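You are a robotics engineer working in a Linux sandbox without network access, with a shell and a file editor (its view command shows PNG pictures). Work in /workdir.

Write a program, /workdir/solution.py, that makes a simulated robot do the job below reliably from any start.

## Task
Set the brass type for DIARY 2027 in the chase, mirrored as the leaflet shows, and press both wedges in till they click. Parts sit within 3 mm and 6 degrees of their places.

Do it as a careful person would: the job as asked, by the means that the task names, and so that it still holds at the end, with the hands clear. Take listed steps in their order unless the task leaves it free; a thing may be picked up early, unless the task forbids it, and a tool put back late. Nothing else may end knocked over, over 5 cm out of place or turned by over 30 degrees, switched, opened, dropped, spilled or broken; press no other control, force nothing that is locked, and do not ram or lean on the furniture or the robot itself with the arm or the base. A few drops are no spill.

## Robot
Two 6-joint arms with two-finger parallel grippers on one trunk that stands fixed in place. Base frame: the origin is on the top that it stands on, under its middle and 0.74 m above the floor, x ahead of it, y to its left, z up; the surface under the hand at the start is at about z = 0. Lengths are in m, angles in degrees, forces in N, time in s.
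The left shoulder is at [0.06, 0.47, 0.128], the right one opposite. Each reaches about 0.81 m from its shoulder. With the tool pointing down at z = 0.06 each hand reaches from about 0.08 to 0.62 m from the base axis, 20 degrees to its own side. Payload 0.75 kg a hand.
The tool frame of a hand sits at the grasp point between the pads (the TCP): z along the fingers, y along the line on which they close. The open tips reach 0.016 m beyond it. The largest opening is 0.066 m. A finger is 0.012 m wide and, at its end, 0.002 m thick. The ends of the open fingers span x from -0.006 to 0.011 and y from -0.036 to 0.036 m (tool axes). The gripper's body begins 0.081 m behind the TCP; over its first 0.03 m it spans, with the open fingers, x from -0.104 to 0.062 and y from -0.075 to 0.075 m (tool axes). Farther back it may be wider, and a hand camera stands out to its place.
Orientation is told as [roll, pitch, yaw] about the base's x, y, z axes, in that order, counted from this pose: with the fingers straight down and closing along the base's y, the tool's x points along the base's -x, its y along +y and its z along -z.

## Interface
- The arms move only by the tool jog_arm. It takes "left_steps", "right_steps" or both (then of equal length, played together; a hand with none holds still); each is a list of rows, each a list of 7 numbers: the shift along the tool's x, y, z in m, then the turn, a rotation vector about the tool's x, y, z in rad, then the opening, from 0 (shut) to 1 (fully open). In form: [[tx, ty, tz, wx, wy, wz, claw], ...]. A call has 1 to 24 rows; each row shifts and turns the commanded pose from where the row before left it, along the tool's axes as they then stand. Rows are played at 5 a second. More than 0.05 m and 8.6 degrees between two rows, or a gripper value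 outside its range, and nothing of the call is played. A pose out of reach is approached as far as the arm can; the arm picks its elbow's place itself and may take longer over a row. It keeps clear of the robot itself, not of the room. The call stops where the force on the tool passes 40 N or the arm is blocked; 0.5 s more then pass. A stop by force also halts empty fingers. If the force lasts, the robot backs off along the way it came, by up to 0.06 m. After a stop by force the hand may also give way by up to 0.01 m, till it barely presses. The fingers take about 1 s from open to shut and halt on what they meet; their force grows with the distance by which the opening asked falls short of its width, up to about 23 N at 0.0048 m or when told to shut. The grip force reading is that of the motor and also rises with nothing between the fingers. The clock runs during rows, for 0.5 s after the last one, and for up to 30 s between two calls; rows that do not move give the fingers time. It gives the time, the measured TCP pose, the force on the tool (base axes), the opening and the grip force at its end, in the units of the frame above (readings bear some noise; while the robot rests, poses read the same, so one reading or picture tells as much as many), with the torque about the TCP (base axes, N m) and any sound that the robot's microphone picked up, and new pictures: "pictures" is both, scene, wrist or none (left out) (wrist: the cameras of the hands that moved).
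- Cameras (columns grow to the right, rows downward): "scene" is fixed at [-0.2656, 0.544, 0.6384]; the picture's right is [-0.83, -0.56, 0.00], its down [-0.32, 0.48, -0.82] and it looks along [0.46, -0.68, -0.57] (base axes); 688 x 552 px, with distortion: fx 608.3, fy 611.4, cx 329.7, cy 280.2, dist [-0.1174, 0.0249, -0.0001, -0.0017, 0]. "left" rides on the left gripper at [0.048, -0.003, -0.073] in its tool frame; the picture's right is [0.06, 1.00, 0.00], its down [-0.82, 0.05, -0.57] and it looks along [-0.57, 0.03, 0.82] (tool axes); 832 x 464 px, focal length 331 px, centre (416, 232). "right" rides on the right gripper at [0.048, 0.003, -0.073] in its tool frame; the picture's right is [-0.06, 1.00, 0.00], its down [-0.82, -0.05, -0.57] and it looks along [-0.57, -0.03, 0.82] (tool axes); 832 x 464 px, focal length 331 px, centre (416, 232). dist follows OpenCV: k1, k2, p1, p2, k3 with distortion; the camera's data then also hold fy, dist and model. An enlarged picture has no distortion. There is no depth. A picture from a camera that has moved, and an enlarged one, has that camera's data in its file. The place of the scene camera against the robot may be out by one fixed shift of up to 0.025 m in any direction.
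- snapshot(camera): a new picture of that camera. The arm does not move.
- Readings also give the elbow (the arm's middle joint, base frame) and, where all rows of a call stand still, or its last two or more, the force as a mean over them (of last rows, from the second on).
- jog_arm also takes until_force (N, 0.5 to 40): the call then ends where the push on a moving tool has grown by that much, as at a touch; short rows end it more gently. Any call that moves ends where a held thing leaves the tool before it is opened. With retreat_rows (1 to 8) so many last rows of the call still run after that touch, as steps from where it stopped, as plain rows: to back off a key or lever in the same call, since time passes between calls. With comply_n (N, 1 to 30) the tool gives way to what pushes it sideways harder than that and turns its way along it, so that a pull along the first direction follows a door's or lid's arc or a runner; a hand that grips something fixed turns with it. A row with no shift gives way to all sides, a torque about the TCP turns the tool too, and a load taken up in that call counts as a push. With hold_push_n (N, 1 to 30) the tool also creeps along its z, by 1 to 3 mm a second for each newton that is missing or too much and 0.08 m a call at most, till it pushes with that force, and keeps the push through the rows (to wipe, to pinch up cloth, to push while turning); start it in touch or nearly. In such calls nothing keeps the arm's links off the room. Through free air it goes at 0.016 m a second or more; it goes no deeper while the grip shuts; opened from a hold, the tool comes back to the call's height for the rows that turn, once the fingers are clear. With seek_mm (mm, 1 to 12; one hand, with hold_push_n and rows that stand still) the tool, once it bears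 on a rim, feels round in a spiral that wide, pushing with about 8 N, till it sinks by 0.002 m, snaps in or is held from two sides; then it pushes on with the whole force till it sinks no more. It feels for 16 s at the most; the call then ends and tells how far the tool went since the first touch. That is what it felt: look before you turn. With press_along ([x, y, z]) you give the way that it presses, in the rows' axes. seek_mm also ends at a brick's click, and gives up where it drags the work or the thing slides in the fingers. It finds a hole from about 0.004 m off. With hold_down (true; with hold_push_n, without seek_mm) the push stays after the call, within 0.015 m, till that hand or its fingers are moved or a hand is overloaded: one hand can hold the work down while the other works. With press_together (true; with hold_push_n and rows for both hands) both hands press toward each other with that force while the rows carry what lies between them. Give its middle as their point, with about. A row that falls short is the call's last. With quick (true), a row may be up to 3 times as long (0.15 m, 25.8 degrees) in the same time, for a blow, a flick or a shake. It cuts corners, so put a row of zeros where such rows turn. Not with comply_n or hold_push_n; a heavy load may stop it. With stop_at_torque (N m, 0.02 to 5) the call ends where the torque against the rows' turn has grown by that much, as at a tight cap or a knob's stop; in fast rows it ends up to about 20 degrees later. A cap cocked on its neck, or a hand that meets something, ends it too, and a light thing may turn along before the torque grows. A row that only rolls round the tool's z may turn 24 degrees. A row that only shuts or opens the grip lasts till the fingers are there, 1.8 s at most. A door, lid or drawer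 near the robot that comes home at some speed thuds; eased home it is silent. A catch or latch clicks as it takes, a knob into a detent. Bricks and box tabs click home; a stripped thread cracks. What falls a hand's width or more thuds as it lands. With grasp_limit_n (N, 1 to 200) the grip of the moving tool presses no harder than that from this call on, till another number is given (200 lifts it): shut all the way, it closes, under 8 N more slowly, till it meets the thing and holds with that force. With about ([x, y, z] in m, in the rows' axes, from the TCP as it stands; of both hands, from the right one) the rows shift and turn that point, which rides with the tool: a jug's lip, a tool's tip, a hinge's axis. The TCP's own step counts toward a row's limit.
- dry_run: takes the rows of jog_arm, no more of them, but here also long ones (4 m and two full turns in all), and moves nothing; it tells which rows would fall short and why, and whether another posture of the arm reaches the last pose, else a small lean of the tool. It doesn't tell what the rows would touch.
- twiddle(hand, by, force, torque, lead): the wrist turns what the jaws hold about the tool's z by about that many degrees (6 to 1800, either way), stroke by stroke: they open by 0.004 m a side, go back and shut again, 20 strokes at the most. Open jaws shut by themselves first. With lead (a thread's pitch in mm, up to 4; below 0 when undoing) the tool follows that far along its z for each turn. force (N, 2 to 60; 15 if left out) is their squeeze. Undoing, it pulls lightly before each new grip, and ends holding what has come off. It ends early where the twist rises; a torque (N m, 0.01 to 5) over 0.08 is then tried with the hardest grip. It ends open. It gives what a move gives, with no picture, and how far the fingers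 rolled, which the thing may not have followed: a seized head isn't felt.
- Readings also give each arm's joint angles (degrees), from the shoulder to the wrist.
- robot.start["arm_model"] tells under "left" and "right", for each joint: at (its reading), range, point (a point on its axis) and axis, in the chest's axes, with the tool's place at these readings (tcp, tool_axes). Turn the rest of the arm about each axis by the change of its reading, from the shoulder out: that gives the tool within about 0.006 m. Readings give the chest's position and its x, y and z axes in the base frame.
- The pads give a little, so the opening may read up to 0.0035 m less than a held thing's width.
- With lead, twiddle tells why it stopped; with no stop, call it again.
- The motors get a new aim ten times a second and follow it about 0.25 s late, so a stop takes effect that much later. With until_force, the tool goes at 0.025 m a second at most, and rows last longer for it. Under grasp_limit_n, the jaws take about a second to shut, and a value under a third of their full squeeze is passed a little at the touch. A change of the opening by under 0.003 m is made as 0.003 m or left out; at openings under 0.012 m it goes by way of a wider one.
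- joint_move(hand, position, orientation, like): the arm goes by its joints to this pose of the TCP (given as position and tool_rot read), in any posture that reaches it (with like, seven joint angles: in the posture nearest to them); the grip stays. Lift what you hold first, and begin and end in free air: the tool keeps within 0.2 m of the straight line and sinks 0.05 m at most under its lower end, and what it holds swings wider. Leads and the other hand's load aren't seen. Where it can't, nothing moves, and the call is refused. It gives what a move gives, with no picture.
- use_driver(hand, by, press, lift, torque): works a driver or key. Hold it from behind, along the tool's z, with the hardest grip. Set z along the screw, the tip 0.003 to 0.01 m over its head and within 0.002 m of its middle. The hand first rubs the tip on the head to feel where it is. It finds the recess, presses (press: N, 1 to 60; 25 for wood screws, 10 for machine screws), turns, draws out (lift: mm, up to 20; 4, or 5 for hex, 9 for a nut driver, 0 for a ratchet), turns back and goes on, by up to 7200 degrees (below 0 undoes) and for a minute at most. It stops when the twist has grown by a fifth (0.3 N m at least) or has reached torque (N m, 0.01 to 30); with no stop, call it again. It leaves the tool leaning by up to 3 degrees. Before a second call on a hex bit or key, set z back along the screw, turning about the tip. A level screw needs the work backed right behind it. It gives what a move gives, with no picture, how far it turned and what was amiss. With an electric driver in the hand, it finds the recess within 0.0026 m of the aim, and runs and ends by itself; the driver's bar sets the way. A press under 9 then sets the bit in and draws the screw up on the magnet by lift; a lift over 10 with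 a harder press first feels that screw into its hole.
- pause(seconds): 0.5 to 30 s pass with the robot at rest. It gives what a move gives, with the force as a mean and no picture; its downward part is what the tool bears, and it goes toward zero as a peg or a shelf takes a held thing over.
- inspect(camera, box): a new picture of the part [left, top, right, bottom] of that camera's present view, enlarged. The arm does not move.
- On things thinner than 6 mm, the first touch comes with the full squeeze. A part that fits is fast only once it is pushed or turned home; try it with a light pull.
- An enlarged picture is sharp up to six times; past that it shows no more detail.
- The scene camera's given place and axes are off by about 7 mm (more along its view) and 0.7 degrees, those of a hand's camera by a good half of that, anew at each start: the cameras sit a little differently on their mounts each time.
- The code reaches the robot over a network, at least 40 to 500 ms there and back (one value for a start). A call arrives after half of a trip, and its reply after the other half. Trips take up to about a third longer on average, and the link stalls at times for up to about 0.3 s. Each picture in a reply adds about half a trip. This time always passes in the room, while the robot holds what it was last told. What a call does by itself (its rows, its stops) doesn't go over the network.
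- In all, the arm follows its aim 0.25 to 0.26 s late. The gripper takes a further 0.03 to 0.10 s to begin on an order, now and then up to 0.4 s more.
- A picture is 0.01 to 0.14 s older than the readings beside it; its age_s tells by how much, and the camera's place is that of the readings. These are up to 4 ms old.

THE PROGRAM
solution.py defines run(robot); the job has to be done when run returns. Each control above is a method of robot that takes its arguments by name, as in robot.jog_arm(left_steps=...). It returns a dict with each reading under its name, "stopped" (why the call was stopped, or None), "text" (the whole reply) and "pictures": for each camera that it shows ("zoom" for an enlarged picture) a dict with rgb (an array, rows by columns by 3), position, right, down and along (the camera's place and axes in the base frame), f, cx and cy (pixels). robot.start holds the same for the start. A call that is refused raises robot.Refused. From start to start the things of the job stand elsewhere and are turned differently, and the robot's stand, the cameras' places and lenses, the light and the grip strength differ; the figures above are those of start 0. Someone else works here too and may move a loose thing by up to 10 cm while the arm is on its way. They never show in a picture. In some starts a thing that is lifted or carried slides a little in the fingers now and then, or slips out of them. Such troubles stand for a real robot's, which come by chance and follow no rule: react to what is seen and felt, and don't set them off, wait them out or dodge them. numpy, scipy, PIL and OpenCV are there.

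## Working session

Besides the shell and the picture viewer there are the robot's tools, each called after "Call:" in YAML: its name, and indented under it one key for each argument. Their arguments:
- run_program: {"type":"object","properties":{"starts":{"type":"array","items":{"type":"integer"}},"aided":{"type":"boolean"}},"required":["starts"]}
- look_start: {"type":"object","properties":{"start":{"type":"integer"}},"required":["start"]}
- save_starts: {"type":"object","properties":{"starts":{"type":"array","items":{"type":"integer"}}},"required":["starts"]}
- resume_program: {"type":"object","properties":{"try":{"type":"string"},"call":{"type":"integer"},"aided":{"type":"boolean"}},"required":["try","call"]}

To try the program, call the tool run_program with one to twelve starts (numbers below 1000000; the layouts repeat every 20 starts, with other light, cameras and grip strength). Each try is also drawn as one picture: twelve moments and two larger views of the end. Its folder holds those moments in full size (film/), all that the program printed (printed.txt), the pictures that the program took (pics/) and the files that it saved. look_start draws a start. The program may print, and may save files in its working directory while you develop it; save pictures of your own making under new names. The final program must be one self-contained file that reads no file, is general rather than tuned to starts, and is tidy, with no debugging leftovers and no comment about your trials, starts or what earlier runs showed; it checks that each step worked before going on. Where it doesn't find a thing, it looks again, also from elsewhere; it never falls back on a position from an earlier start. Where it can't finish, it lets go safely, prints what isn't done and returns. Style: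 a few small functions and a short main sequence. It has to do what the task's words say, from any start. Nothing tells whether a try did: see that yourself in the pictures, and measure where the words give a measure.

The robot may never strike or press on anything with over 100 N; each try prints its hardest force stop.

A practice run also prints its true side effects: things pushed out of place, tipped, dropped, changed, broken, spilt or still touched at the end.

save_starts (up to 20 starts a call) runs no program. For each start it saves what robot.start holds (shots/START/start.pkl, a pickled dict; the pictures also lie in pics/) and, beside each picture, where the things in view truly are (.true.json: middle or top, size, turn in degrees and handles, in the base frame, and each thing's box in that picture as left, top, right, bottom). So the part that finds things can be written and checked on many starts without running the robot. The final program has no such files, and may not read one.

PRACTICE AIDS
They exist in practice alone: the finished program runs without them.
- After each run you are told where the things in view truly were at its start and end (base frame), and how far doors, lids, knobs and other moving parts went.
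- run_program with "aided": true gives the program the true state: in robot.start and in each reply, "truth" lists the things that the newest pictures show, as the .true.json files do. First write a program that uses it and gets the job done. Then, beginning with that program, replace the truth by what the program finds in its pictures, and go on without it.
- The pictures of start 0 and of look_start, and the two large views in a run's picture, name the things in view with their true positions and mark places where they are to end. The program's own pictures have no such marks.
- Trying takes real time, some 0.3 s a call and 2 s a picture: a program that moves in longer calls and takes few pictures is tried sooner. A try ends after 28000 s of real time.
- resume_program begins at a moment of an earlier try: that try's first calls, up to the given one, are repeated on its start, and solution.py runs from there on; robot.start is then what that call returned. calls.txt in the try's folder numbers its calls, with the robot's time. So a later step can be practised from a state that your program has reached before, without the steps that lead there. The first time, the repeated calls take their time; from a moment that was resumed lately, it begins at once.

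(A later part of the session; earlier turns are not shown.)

Call:
run_program:
  starts: [140,141,142,143,144,145,146,147]

```text
start 140: the program ran to its end; ended at 1365 s after 669 calls; force stops 0; side effects: none; picture: runs/034_start140/film.png
truly, at the start (base frame, m): type chase middle [0.165, 0.041, 0.01], turned 154.0 degrees; type letter d middle [0.142, 0.193, 0.012], turned 141.0 degrees; type letter i middle [0.241, 0.145, 0.012], turned -159.0 degrees; type letter a middle [0.406, 0.082, 0.012], turned 103.0 degrees; type letter r middle [0.32, 0.261, 0.02], turned -29.0 degrees; type letter y middle [0.293, 0.15, 0.012], turned 55.0 degrees; type figure two middle [0.151, -0.158, 0.012], turned -175.0 degrees; type figure nought middle [0.288, 0.029, 0.012], turned 162.0 degrees; type figure two middle [0.15, -0.094, 0.012], turned -176.0 degrees; type figure seven middle [0.094, -0.215, 0.012], turned -7.0 degrees; blank quad middle [0.35, -0.024, 0.01], turned -87.0 degrees; locking wedge middle [0.343, 0.109, 0.007], turned -22.0 degrees; locking wedge middle [0.43, -0.147, 0.007], turned 10.0 degrees; type figure six middle [0.287, -0.116, 0.02], turned -90.0 degrees; figure galley middle [0.325, -0.18, 0.007], turned -90.0 degrees; leaflet middle [0.579, 0.023, 0.133], turned -84.0 degrees
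truly, at the end (base frame, m): type chase middle [0.165, 0.041, 0.01], turned 154.0 degrees; type letter d middle [0.115, 0.04, 0.022], turned 154.0 degrees; type letter i middle [0.129, 0.033, 0.022], turned 154.0 degrees; type letter a middle [0.144, 0.026, 0.022], turned 154.0 degrees; type letter r middle [0.163, 0.017, 0.022], turned 154.0 degrees; type letter y middle [0.181, 0.008, 0.022], turned 154.0 degrees; type figure two middle [0.166, 0.066, 0.022], turned 154.0 degrees; type figure nought middle [0.15, 0.074, 0.022], turned -26.0 degrees; type figure two middle [0.134, 0.082, 0.022], turned 154.0 degrees; type figure seven middle [0.182, 0.059, 0.022], turned 153.0 degrees; blank quad middle [0.2, 0.05, 0.02], turned 153.0 degrees; locking wedge middle [0.217, 0.041, 0.023], turned 153.0 degrees; locking wedge middle [0.197, 0.0, 0.023], turned -25.0 degrees; type letter p middle [0.292, 0.403, 0.02], turned -80.0 degrees; letter galley middle [0.339, 0.327, 0.007], turned -83.0 degrees; type letter e middle [0.37, 0.303, 0.02], turned -82.0 degrees
Trouble: the left arm did not get there: stopped in row 14 (left hand): the held thing left the tool; the commanded pose is now the measured one
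Trouble: the R can't be found
Trouble: the 7 does not lie as it did

start 141: the program ran to its end; ended at 1014 s after 531 calls; force stops 0; side effects: none; picture: runs/034_start141/film.png
truly, at the start (base frame, m): type chase middle [0.219, -0.014, 0.01], turned -84.0 degrees; type letter d middle [0.109, 0.178, 0.012], turned -61.0 degrees; type letter i middle [0.156, 0.106, 0.012], turned -54.0 degrees; type letter a middle [0.175, 0.156, 0.012], turned 79.0 degrees; type letter r middle [0.321, 0.003, 0.012], turned 32.0 degrees; type letter y middle [0.318, 0.167, 0.02], turned -74.0 degrees; type figure two middle [0.166, -0.269, 0.012], turned -62.0 degrees; type figure nought middle [0.313, -0.13, 0.02], turned -72.0 degrees; type figure two middle [0.173, -0.394, 0.012], turned 120.0 degrees; type figure seven middle [0.345, -0.056, 0.012], turned 159.0 degrees; blank quad middle [0.34, -0.421, 0.01], turned -105.0 degrees; locking wedge middle [0.223, 0.165, 0.007], turned -19.0 degrees; locking wedge middle [0.367, 0.028, 0.007], turned -83.0 degrees; type letter e middle [0.386, 0.194, 0.02], turned -98.0 degrees; letter galley middle [0.362, 0.225, 0.007], turned -100.0 degrees; figure galley middle [0.304, -0.234, 0.007], turned -88.0 degrees
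truly, at the end (base frame, m): type chase middle [0.219, -0.014, 0.01], turned -84.0 degrees; type letter d middle [0.247, -0.056, 0.022], turned -84.0 degrees; type letter i middle [0.245, -0.04, 0.022], turned -85.0 degrees; type letter a middle [0.244, -0.024, 0.022], turned -85.0 degrees; type letter r middle [0.242, -0.003, 0.022], turned -85.0 degrees; type letter y middle [0.24, 0.017, 0.022], turned -85.0 degrees; type figure two middle [0.201, -0.062, 0.022], turned -84.0 degrees; type figure nought middle [0.2, -0.045, 0.022], turned -84.0 degrees; type figure two middle [0.197, -0.027, 0.022], turned -84.0 degrees; type figure seven middle [0.196, -0.01, 0.022], turned -84.0 degrees; blank quad middle [0.194, 0.011, 0.02], turned -84.0 degrees; locking wedge middle [0.238, 0.035, 0.023], turned 95.0 degrees; locking wedge middle [0.192, 0.031, 0.023], turned -85.0 degrees; type letter p middle [0.338, 0.311, 0.02], turned -97.0 degrees; figure galley middle [0.304, -0.234, 0.007], turned -88.0 degrees; letter galley middle [0.362, 0.225, 0.007], turned -100.0 degrees

start 142: the program ran to its end; ended at 1314 s after 659 calls; force stops 0; side effects: none; picture: runs/034_start142/film.png
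truly, at the start (base frame, m): type chase middle [0.254, 0.128, 0.01], turned -88.0 degrees; type letter d middle [0.216, 0.51, 0.012], turned -43.0 degrees; type letter i middle [0.361, 0.447, 0.02], turned -121.0 degrees; type letter a middle [0.378, 0.518, 0.012], turned -41.0 degrees; type letter r middle [0.551, 0.4, 0.012], turned -152.0 degrees; type letter y middle [0.363, 0.398, 0.02], turned 83.0 degrees; type figure two middle [0.452, 0.027, 0.012], turned 149.0 degrees; type figure nought middle [0.241, -0.001, 0.016], turned 42.0 degrees; type figure two middle [0.449, -0.031, 0.012], turned 129.0 degrees; type figure seven middle [0.16, -0.083, 0.012], turned -152.0 degrees; blank quad middle [0.327, -0.033, 0.018], turned -172.0 degrees; locking wedge middle [0.42, 0.086, 0.007], turned -145.0 degrees; locking wedge middle [0.36, 0.112, 0.007], turned -13.0 degrees; type figure six middle [0.284, -0.046, 0.02], turned -98.0 degrees; figure galley middle [0.313, -0.114, 0.007], turned -98.0 degrees; type letter e middle [0.341, 0.32, 0.02], turned -91.0 degrees
truly, at the end (base frame, m): type chase middle [0.254, 0.127, 0.01], turned -88.0 degrees; type letter d middle [0.279, 0.084, 0.022], turned -88.0 degrees; type letter i middle [0.278, 0.1, 0.022], turned -88.0 degrees; type letter a middle [0.278, 0.116, 0.022], turned -88.0 degrees; type letter r middle [0.277, 0.137, 0.022], turned -88.0 degrees; type letter y middle [0.276, 0.158, 0.022], turned -88.0 degrees; type figure two middle [0.233, 0.081, 0.022], turned -88.0 degrees; type figure nought middle [0.233, 0.098, 0.022], turned -88.0 degrees; type figure two middle [0.232, 0.116, 0.022], turned -88.0 degrees; type figure seven middle [0.231, 0.134, 0.022], turned -88.0 degrees; blank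 quad middle [0.231, 0.155, 0.02], turned -88.0 degrees; locking wedge middle [0.276, 0.176, 0.023], turned 92.0 degrees; locking wedge middle [0.23, 0.174, 0.023], turned 92.0 degrees; type letter p middle [0.28, 0.431, 0.02], turned -90.0 degrees; letter galley middle [0.314, 0.349, 0.007], turned -93.0 degrees; type letter e middle [0.341, 0.32, 0.02], turned -91.0 degrees
Trouble: the fingers did not close on the A

start 143: the program ran to its end; ended at 1698 s after 772 calls; force stops 0; side effects: none; picture: runs/034_start143/film.png
truly, at the start (base frame, m): type chase middle [0.236, 0.064, 0.01], turned -75.0 degrees; type letter d middle [0.409, 0.027, 0.012], turned 176.0 degrees; type letter i middle [0.097, 0.08, 0.012], turned -121.0 degrees; type letter a middle [0.297, 0.226, 0.02], turned -172.0 degrees; type letter r middle [0.073, 0.346, 0.012], turned -179.0 degrees; type letter y middle [0.371, 0.238, 0.02], turned -2.0 degrees; type figure two middle [0.449, -0.051, 0.012], turned 98.0 degrees; type figure nought middle [0.192, -0.073, 0.012], turned 58.0 degrees; type figure two middle [0.348, -0.361, 0.012], turned -32.0 degrees; type figure seven middle [0.332, -0.282, 0.02], turned -104.0 degrees; blank quad middle [0.446, -0.137, 0.01], turned -84.0 degrees; locking wedge middle [0.452, 0.302, 0.007], turned 10.0 degrees; locking wedge middle [0.367, 0.119, 0.007], turned -57.0 degrees; type figure six middle [0.287, -0.116, 0.02], turned -90.0 degrees; type letter e middle [0.35, 0.274, 0.02], turned -90.0 degrees; figure galley middle [0.325, -0.18, 0.007], turned -90.0 degrees
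truly, at the end (base frame, m): type chase middle [0.236, 0.063, 0.01], turned -75.0 degrees; type letter d middle [0.269, 0.027, 0.022], turned -75.0 degrees; type letter i middle [0.266, 0.044, 0.027], turned 105.0 degrees; type letter a middle [0.297, 0.226, 0.02], turned -172.0 degrees; type letter r middle [0.073, 0.346, 0.012], turned -179.0 degrees; type letter y middle [0.371, 0.238, 0.02], turned -2.0 degrees; type figure two middle [0.449, -0.051, 0.012], turned 98.0 degrees; type figure nought middle [0.192, -0.073, 0.012], turned 58.0 degrees; type figure two middle [0.348, -0.361, 0.012], turned -32.0 degrees; type figure seven middle [0.332, -0.282, 0.02], turned -104.0 degrees; blank quad middle [0.446, -0.137, 0.01], turned -84.0 degrees; locking wedge middle [0.452, 0.302, 0.007], turned 10.0 degrees; locking wedge middle [0.367, 0.119, 0.007], turned -57.0 degrees; type letter p middle [0.287, 0.384, 0.02], turned -89.0 degrees; letter galley middle [0.323, 0.302, 0.007], turned -91.0 degrees; type letter e middle [0.35, 0.274, 0.02], turned -90.0 degrees
Trouble: the I does not sit in its place
Trouble: the left arm did not get there: stopped in row 7 (left hand): the held thing left the tool; the commanded pose is now the measured one
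Trouble: the I can't be found
Trouble: the I can't be found
Trouble: the I can't be found
Trouble: the I can't be found
Trouble: the I can't be found
Not done: set the I, set the A, set the R, set the Y, set the 2, set the 0, set the 2, set the 7, set the quad, set the upper wedge, press the upper wedge, set the lower wedge, press the lower wedge

start 144: the program ran to its end; ended at 991 s after 504 calls; force stops 0; side effects: none; picture: runs/034_start144/film.png
truly, at the start (base frame, m): type chase middle [0.158, 0.027, 0.01], turned 164.0 degrees; type letter d middle [0.224, 0.138, 0.012], turned 85.0 degrees; type letter i middle [0.185, 0.172, 0.012], turned 160.0 degrees; type letter a middle [0.139, 0.231, 0.012], turned -120.0 degrees; type letter r middle [0.24, 0.245, 0.02], turned 153.0 degrees; type letter y middle [0.284, 0.145, 0.012], turned -84.0 degrees; type figure two middle [0.137, -0.111, 0.012], turned 161.0 degrees; type figure nought middle [0.291, -0.155, 0.02], turned 113.0 degrees; type figure two middle [0.35, 0.144, 0.012], turned -84.0 degrees; type figure seven middle [0.289, -0.001, 0.012], turned -173.0 degrees; blank quad middle [0.387, 0.029, 0.01], turned 72.0 degrees; locking wedge middle [0.286, 0.071, 0.007], turned -107.0 degrees; locking wedge middle [0.402, -0.137, 0.007], turned 71.0 degrees; type figure six middle [0.237, -0.116, 0.02], turned -90.0 degrees; figure galley middle [0.275, -0.18, 0.007], turned -90.0 degrees; leaflet middle [0.547, 0.129, 0.133], turned -92.0 degrees
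truly, at the end (base frame, m): type chase middle [0.158, 0.027, 0.01], turned 164.0 degrees; type letter d middle [0.109, 0.017, 0.022], turned 164.0 degrees; type letter i middle [0.124, 0.013, 0.022], turned 164.0 degrees; type letter a middle [0.14, 0.008, 0.022], turned 164.0 degrees; type letter r middle [0.16, 0.003, 0.022], turned 164.0 degrees; type letter y middle [0.18, -0.003, 0.022], turned 164.0 degrees; type figure two middle [0.12, 0.062, 0.022], turned 164.0 degrees; type figure nought middle [0.137, 0.057, 0.022], turned -16.0 degrees; type figure two middle [0.154, 0.052, 0.022], turned 164.0 degrees; type figure seven middle [0.171, 0.047, 0.022], turned 164.0 degrees; blank quad middle [0.191, 0.042, 0.02], turned 164.0 degrees; locking wedge middle [0.21, 0.036, 0.023], turned -17.0 degrees; locking wedge middle [0.197, -0.008, 0.023], turned -17.0 degrees; type letter p middle [0.237, 0.412, 0.02], turned -74.0 degrees; letter galley middle [0.293, 0.342, 0.007], turned -77.0 degrees; type letter e middle [0.326, 0.322, 0.02], turned -76.0 degrees

start 145: the program ran to its end; ended at 993 s after 522 calls; force stops 0; side effects: none; picture: runs/034_start145/film.png
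truly, at the start (base frame, m): type chase middle [0.31, 0.015, 0.01], turned -90.0 degrees; type letter d middle [0.18, 0.046, 0.012], turned 35.0 degrees; type letter i middle [0.328, 0.402, 0.02], turned 38.0 degrees; type letter a middle [0.383, 0.131, 0.012], turned 104.0 degrees; type letter r middle [0.488, -0.019, 0.012], turned 25.0 degrees; type letter y middle [0.406, 0.007, 0.012], turned 86.0 degrees; type figure two middle [0.16, -0.064, 0.012], turned -81.0 degrees; type figure nought middle [0.498, -0.264, 0.012], turned -25.0 degrees; type figure two middle [0.436, -0.055, 0.012], turned 15.0 degrees; type figure seven middle [0.169, -0.127, 0.012], turned 152.0 degrees; blank quad middle [0.416, -0.189, 0.018], turned -76.0 degrees; locking wedge middle [0.468, 0.05, 0.007], turned 45.0 degrees; locking wedge middle [0.49, -0.161, 0.007], turned -110.0 degrees; type figure six middle [0.337, -0.166, 0.02], turned -90.0 degrees; figure galley middle [0.375, -0.23, 0.007], turned -90.0 degrees; type letter e middle [0.342, 0.275, 0.02], turned -93.0 degrees
truly, at the end (base frame, m): type chase middle [0.31, 0.015, 0.01], turned -90.0 degrees; type letter d middle [0.333, -0.029, 0.022], turned -90.0 degrees; type letter i middle [0.333, -0.013, 0.022], turned 90.0 degrees; type letter a middle [0.333, 0.003, 0.022], turned -90.0 degrees; type letter r middle [0.333, 0.024, 0.022], turned -90.0 degrees; type letter y middle [0.333, 0.044, 0.022], turned -90.0 degrees; type figure two middle [0.287, -0.031, 0.022], turned -90.0 degrees; type figure nought middle [0.287, -0.013, 0.022], turned -90.0 degrees; type figure two middle [0.287, 0.004, 0.022], turned -90.0 degrees; type figure seven middle [0.287, 0.022, 0.022], turned -90.0 degrees;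 blank quad middle [0.287, 0.042, 0.02], turned -90.0 degrees; locking wedge middle [0.287, 0.062, 0.023], turned -90.0 degrees; locking wedge middle [0.333, 0.062, 0.023], turned 91.0 degrees; type letter p middle [0.284, 0.388, 0.02], turned -92.0 degrees; letter galley middle [0.316, 0.304, 0.007], turned -95.0 degrees; type letter e middle [0.342, 0.275, 0.02], turned -93.0 degrees

start 146: the program ran to its end; ended at 1145 s after 583 calls; force stops 0; side effects: none; picture: runs/034_start146/film.png
truly, at the start (base frame, m): type chase middle [0.352, 0.042, 0.01], turned -173.0 degrees; type letter d middle [0.499, 0.028, 0.012], turned 177.0 degrees; type letter i middle [0.281, 0.329, 0.006], turned 109.0 degrees; type letter a middle [0.5, 0.163, 0.012], turned 161.0 degrees; type letter r middle [0.431, 0.472, 0.012], turned 104.0 degrees; type letter y middle [0.268, 0.44, 0.012], turned -88.0 degrees; type figure two middle [0.21, -0.188, 0.012], turned 64.0 degrees; type figure nought middle [0.489, -0.124, 0.012], turned 120.0 degrees; type figure two middle [0.18, -0.093, 0.012], turned -142.0 degrees; type figure seven middle [0.209, -0.043, 0.012], turned -47.0 degrees; blank quad middle [0.442, -0.315, 0.018], turned 35.0 degrees; locking wedge middle [0.358, -0.085, 0.007], turned -49.0 degrees; locking wedge middle [0.208, 0.086, 0.007], turned 1.0 degrees; type figure six middle [0.368, -0.199, 0.02], turned -84.0 degrees; figure galley middle [0.412, -0.259, 0.007], turned -84.0 degrees; type letter e middle [0.403, 0.233, 0.02], turned -89.0 degrees
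truly, at the end (base frame, m): type chase middle [0.352, 0.042, 0.01], turned -173.0 degrees; type letter d middle [0.311, 0.014, 0.022], turned -173.0 degrees; type letter i middle [0.327, 0.016, 0.022], turned -173.0 degrees; type letter a middle [0.343, 0.018, 0.022], turned -173.0 degrees; type letter r middle [0.363, 0.02, 0.022], turned -173.0 degrees; type letter y middle [0.384, 0.023, 0.022], turned -173.0 degrees; type figure two middle [0.339, 0.063, 0.022], turned -173.0 degrees; type figure nought middle [0.321, 0.062, 0.022], turned 7.0 degrees; type figure two middle [0.304, 0.06, 0.022], turned -173.0 degrees; type figure seven middle [0.356, 0.066, 0.022], turned -173.0 degrees; blank quad middle [0.377, 0.068, 0.02], turned -174.0 degrees; locking wedge middle [0.402, 0.025, 0.023], turned -173.0 degrees; locking wedge middle [0.396, 0.07, 0.023], turned -174.0 degrees; type letter p middle [0.337, 0.341, 0.02], turned -87.0 degrees; letter galley middle [0.375, 0.26, 0.007], turned -90.0 degrees; type letter e middle [0.403, 0.233, 0.02], turned -89.0 degrees

start 147: the program ran to its end; ended at 1465 s after 670 calls; force stops 0; side effects: none; picture: runs/034_start147/film.png
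truly, at the start (base frame, m): type chase middle [0.198, -0.096, 0.01], turned -94.0 degrees; type letter d middle [0.376, -0.001, 0.012], turned -173.0 degrees; type letter i middle [0.299, -0.002, 0.012], turned 74.0 degrees; type letter a middle [0.105, 0.013, 0.012], turned 27.0 degrees; type letter r middle [0.34, -0.143, 0.012], turned -139.0 degrees; type letter y middle [0.165, 0.114, 0.012], turned 21.0 degrees; type figure two middle [0.089, -0.156, 0.012], turned -53.0 degrees; type figure nought middle [0.234, -0.458, 0.012], turned -65.0 degrees; type figure two middle [0.043, -0.341, 0.012], turned 28.0 degrees; type figure seven middle [0.031, -0.193, 0.012], turned 174.0 degrees; blank quad middle [0.365, -0.508, 0.01], turned 21.0 degrees; locking wedge middle [0.394, 0.077, 0.007], turned -83.0 degrees; locking wedge middle [0.4, -0.122, 0.007], turned 40.0 degrees; type letter p middle [0.237, 0.241, 0.02], turned -87.0 degrees; figure galley middle [0.294, -0.322, 0.007], turned -95.0 degrees; letter galley middle [0.275, 0.16, 0.007], turned -90.0 degrees
truly, at the end (base frame, m): type chase middle [0.198, -0.096, 0.01], turned -94.0 degrees; type letter d middle [0.218, -0.141, 0.022], turned -94.0 degrees; type letter i middle [0.219, -0.125, 0.022], turned 86.0 degrees; type letter a middle [0.22, -0.109, 0.022], turned -94.0 degrees; type letter r middle [0.221, -0.088, 0.022], turned -94.0 degrees; type letter y middle [0.223, -0.068, 0.022], turned -95.0 degrees; type figure two middle [0.174, -0.105, 0.022], turned -94.0 degrees; type figure nought middle [0.173, -0.122, 0.022], turned 86.0 degrees; type figure two middle [0.171, -0.139, 0.022], turned -94.0 degrees; type figure seven middle [0.176, -0.087, 0.022], turned -94.0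 degrees; blank quad middle [0.177, -0.066, 0.02], turned 86.0 degrees; locking wedge middle [0.225, -0.05, 0.023], turned 85.0 degrees; locking wedge middle [0.179, -0.047, 0.023], turned 85.0 degrees; figure galley middle [0.294, -0.322, 0.007], turned -95.0 degrees; type figure six middle [0.261, -0.255, 0.02], turned -95.0 degrees; type letter p middle [0.237, 0.241, 0.02], turned -87.0 degrees
Trouble: the right arm did not get there: stopped in row 7 (right hand): the held thing left the tool; the commanded pose is now the measured one
Trouble: the left arm did not get there: stopped in row 6 (left hand): the held thing left the tool; the commanded pose is now the measured one
Trouble: the right arm did not get there: stopped in row 8 (right hand): the held thing left the tool; the commanded pose is now the measured one
Trouble: the right arm did not get there: out of reach
```

```bash
cd /workdir && ls runs/034_start143 runs/034_start143/film && ls runs/034_start143/pics | wc -l && cat runs/034_start143/printed.txt && sed -n 1,400p runs/034_start143/calls.txt | cut -c1-170 | awk 'NR<=260' | tail -190
```

```text
runs/034_start143:
calls.txt
film
film.png
pics
printed.txt
solution.py

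runs/034_start143/film:
00_0s.png
01_57s.png
02_102s.png
03_178s.png
04_259s.png
05_407s.png
06_569s.png
07_830s.png
08_975s.png
09_1204s.png
10_1409s.png
11_1698s.png
598
Trouble: the I does not sit in its place
Trouble: the left arm did not get there: stopped in row 7 (left hand): the held thing left the tool; the commanded pose is now the measured one
Trouble: the I can't be found
Trouble: the I can't be found
Trouble: the I can't be found
Trouble: the I can't be found
Trouble: the I can't be found
Not done: set the I, set the A, set the R, set the Y, set the 2, set the 0, set the 2, set the 7, set the quad, set the upper wedge, press the upper wedge, set the lower wedge, press the lower wedge
71 216.8 s inspect
72 220.8 s jog_arm
73 224.8 s jog_arm
74 229.6 s jog_arm
75 234.4 s jog_arm
76 234.5 s inspect
77 238.3 s jog_arm
78 238.4 s inspect
79 241.1 s jog_arm
80 241.2 s inspect
81 243.4 s jog_arm
82 243.5 s inspect
83 245.8 s jog_arm
84 245.8 s inspect
85 248.5 s jog_arm
86 248.6 s inspect
87 254.9 s jog_arm
88 255.0 s inspect
89 258.8 s inspect
90 264.3 s jog_arm
91 264.4 s inspect
92 264.5 s inspect
93 266.8 s jog_arm
94 270.8 s jog_arm
95 274.8 s jog_arm
96 279.4 s jog_arm
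97 284.0 s jog_arm
98 284.1 s inspect
99 286.1 s jog_arm
100 287.7 s jog_arm
101 288.9 s jog_arm
102 290.3 s jog_arm
103 292.5 s jog_arm
104 292.5 s inspect
105 295.9 s jog_arm
106 298.9 s jog_arm
107 298.9 s inspect
108 300.7 s jog_arm
109 300.7 s inspect
110 302.2 s jog_arm
111 302.3 s inspect
112 304.2 s jog_arm
113 306.2 s jog_arm
114 307.8 s jog_arm
115 309.4 s jog_arm
116 309.5 s inspect
117 311.4 s jog_arm
118 313.4 s jog_arm
119 315.6 s jog_arm
120 315.7 s inspect
121 318.1 s jog_arm
122 318.2 s inspect
123 318.4 s inspect
124 320.2 s jog_arm
125 324.7 s jog_arm
126 329.1 s jog_arm
127 329.2 s inspect
128 331.4 s jog_arm
129 333.0 s jog_arm
130 334.4 s jog_arm
131 336.6 s jog_arm
132 336.6 s inspect
133 340.8 s jog_arm
134 344.7 s jog_arm
135 344.8 s inspect
136 346.8 s jog_arm
137 346.8 s inspect
138 348.3 s jog_arm
139 348.4 s inspect
140 350.3 s jog_arm
141 352.1 s jog_arm
142 353.9 s jog_arm
143 355.6 s jog_arm
144 355.7 s inspect
145 357.6 s jog_arm
146 359.2 s jog_arm
147 361.2 s jog_arm
148 363.4 s jog_arm
149 363.5 s inspect
150 365.6 s jog_arm
151 365.7 s inspect
152 367.6 s jog_arm
153 371.8 s jog_arm
154 371.9 s inspect
155 373.9 s jog_arm
156 379.3 s jog_arm
157 379.4 s inspect
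158 382.1 s jog_arm
159 383.7 s jog_arm
160 384.9 s jog_arm
161 386.6 s jog_arm
162 387.4 s joint_move
163 390.0 s jog_arm
164 394.2 s jog_arm
165 394.3 s inspect
166 397.3 s jog_arm
167 397.4 s inspect
168 401.2 s jog_arm
169 401.2 s inspect
170 403.6 s jog_arm
171 403.7 s inspect
172 407.4 s jog_arm
173 411.0 s jog_arm
174 411.1 s inspect
175 414.5 s jog_arm
176 414.6 s inspect
177 416.5 s jog_arm
178 416.5 s inspect
179 420.0 s jog_arm
180 420.1 s inspect
181 422.7 s jog_arm
182 422.8 s inspect
183 425.5 s jog_arm
184 425.5 s inspect
185 429.6 s jog_arm
186 433.6 s jog_arm
187 437.8 s jog_arm
188 442.0 s jog_arm
189 442.1 s inspect
190 445.5 s jog_arm
191 445.6 s inspect
192 447.4 s jog_arm
193 447.5 s inspect
194 451.0 s jog_arm
195 451.1 s inspect
196 453.7 s jog_arm
197 453.8 s inspect
198 456.5 s jog_arm
199 456.6 s inspect
200 462.5 s jog_arm
201 467.2 s jog_arm
202 467.3 s inspect
203 470.4 s jog_arm
204 470.5 s inspect
205 473.1 s jog_arm
206 473.2 s inspect
207 475.9 s jog_arm
208 476.0 s inspect
209 479.6 s jog_arm
210 479.7 s inspect
211 482.0 s jog_arm
212 482.0 s inspect
213 483.9 s jog_arm
214 484.0 s inspect
215 487.1 s jog_arm
216 487.1 s inspect
217 491.6 s jog_arm
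218 496.0 s jog_arm
219 500.2 s jog_arm
220 500.2 s inspect
221 502.7 s jog_arm
222 502.8 s inspect
223 507.9 s jog_arm
224 512.8 s jog_arm
225 517.8 s jog_arm
226 517.9 s inspect
227 521.0 s jog_arm
228 521.0 s inspect
229 524.1 s jog_arm
230 524.2 s inspect
231 528.1 s jog_arm
232 528.1 s inspect
233 531.6 s jog_arm
234 531.7 s inspect
235 534.0 s jog_arm
236 534.0 s inspect
237 538.5 s jog_arm
238 542.6 s jog_arm
239 547.0 s jog_arm
240 551.4 s jog_arm
241 555.6 s jog_arm
242 555.7 s inspect
243 558.4 s jog_arm
244 558.5 s inspect
245 561.1 s jog_arm
246 561.2 s inspect
247 563.9 s jog_arm
248 564.0 s inspect
249 566.3 s jog_arm
250 566.3 s inspect
251 569.0 s jog_arm
252 569.1 s inspect
253 571.0 s jog_arm
254 571.0 s inspect
255 574.1 s jog_arm
256 574.2 s inspect
257 578.7 s jog_arm
258 583.1 s jog_arm
259 587.4 s jog_arm
260 587.4 s inspect
```

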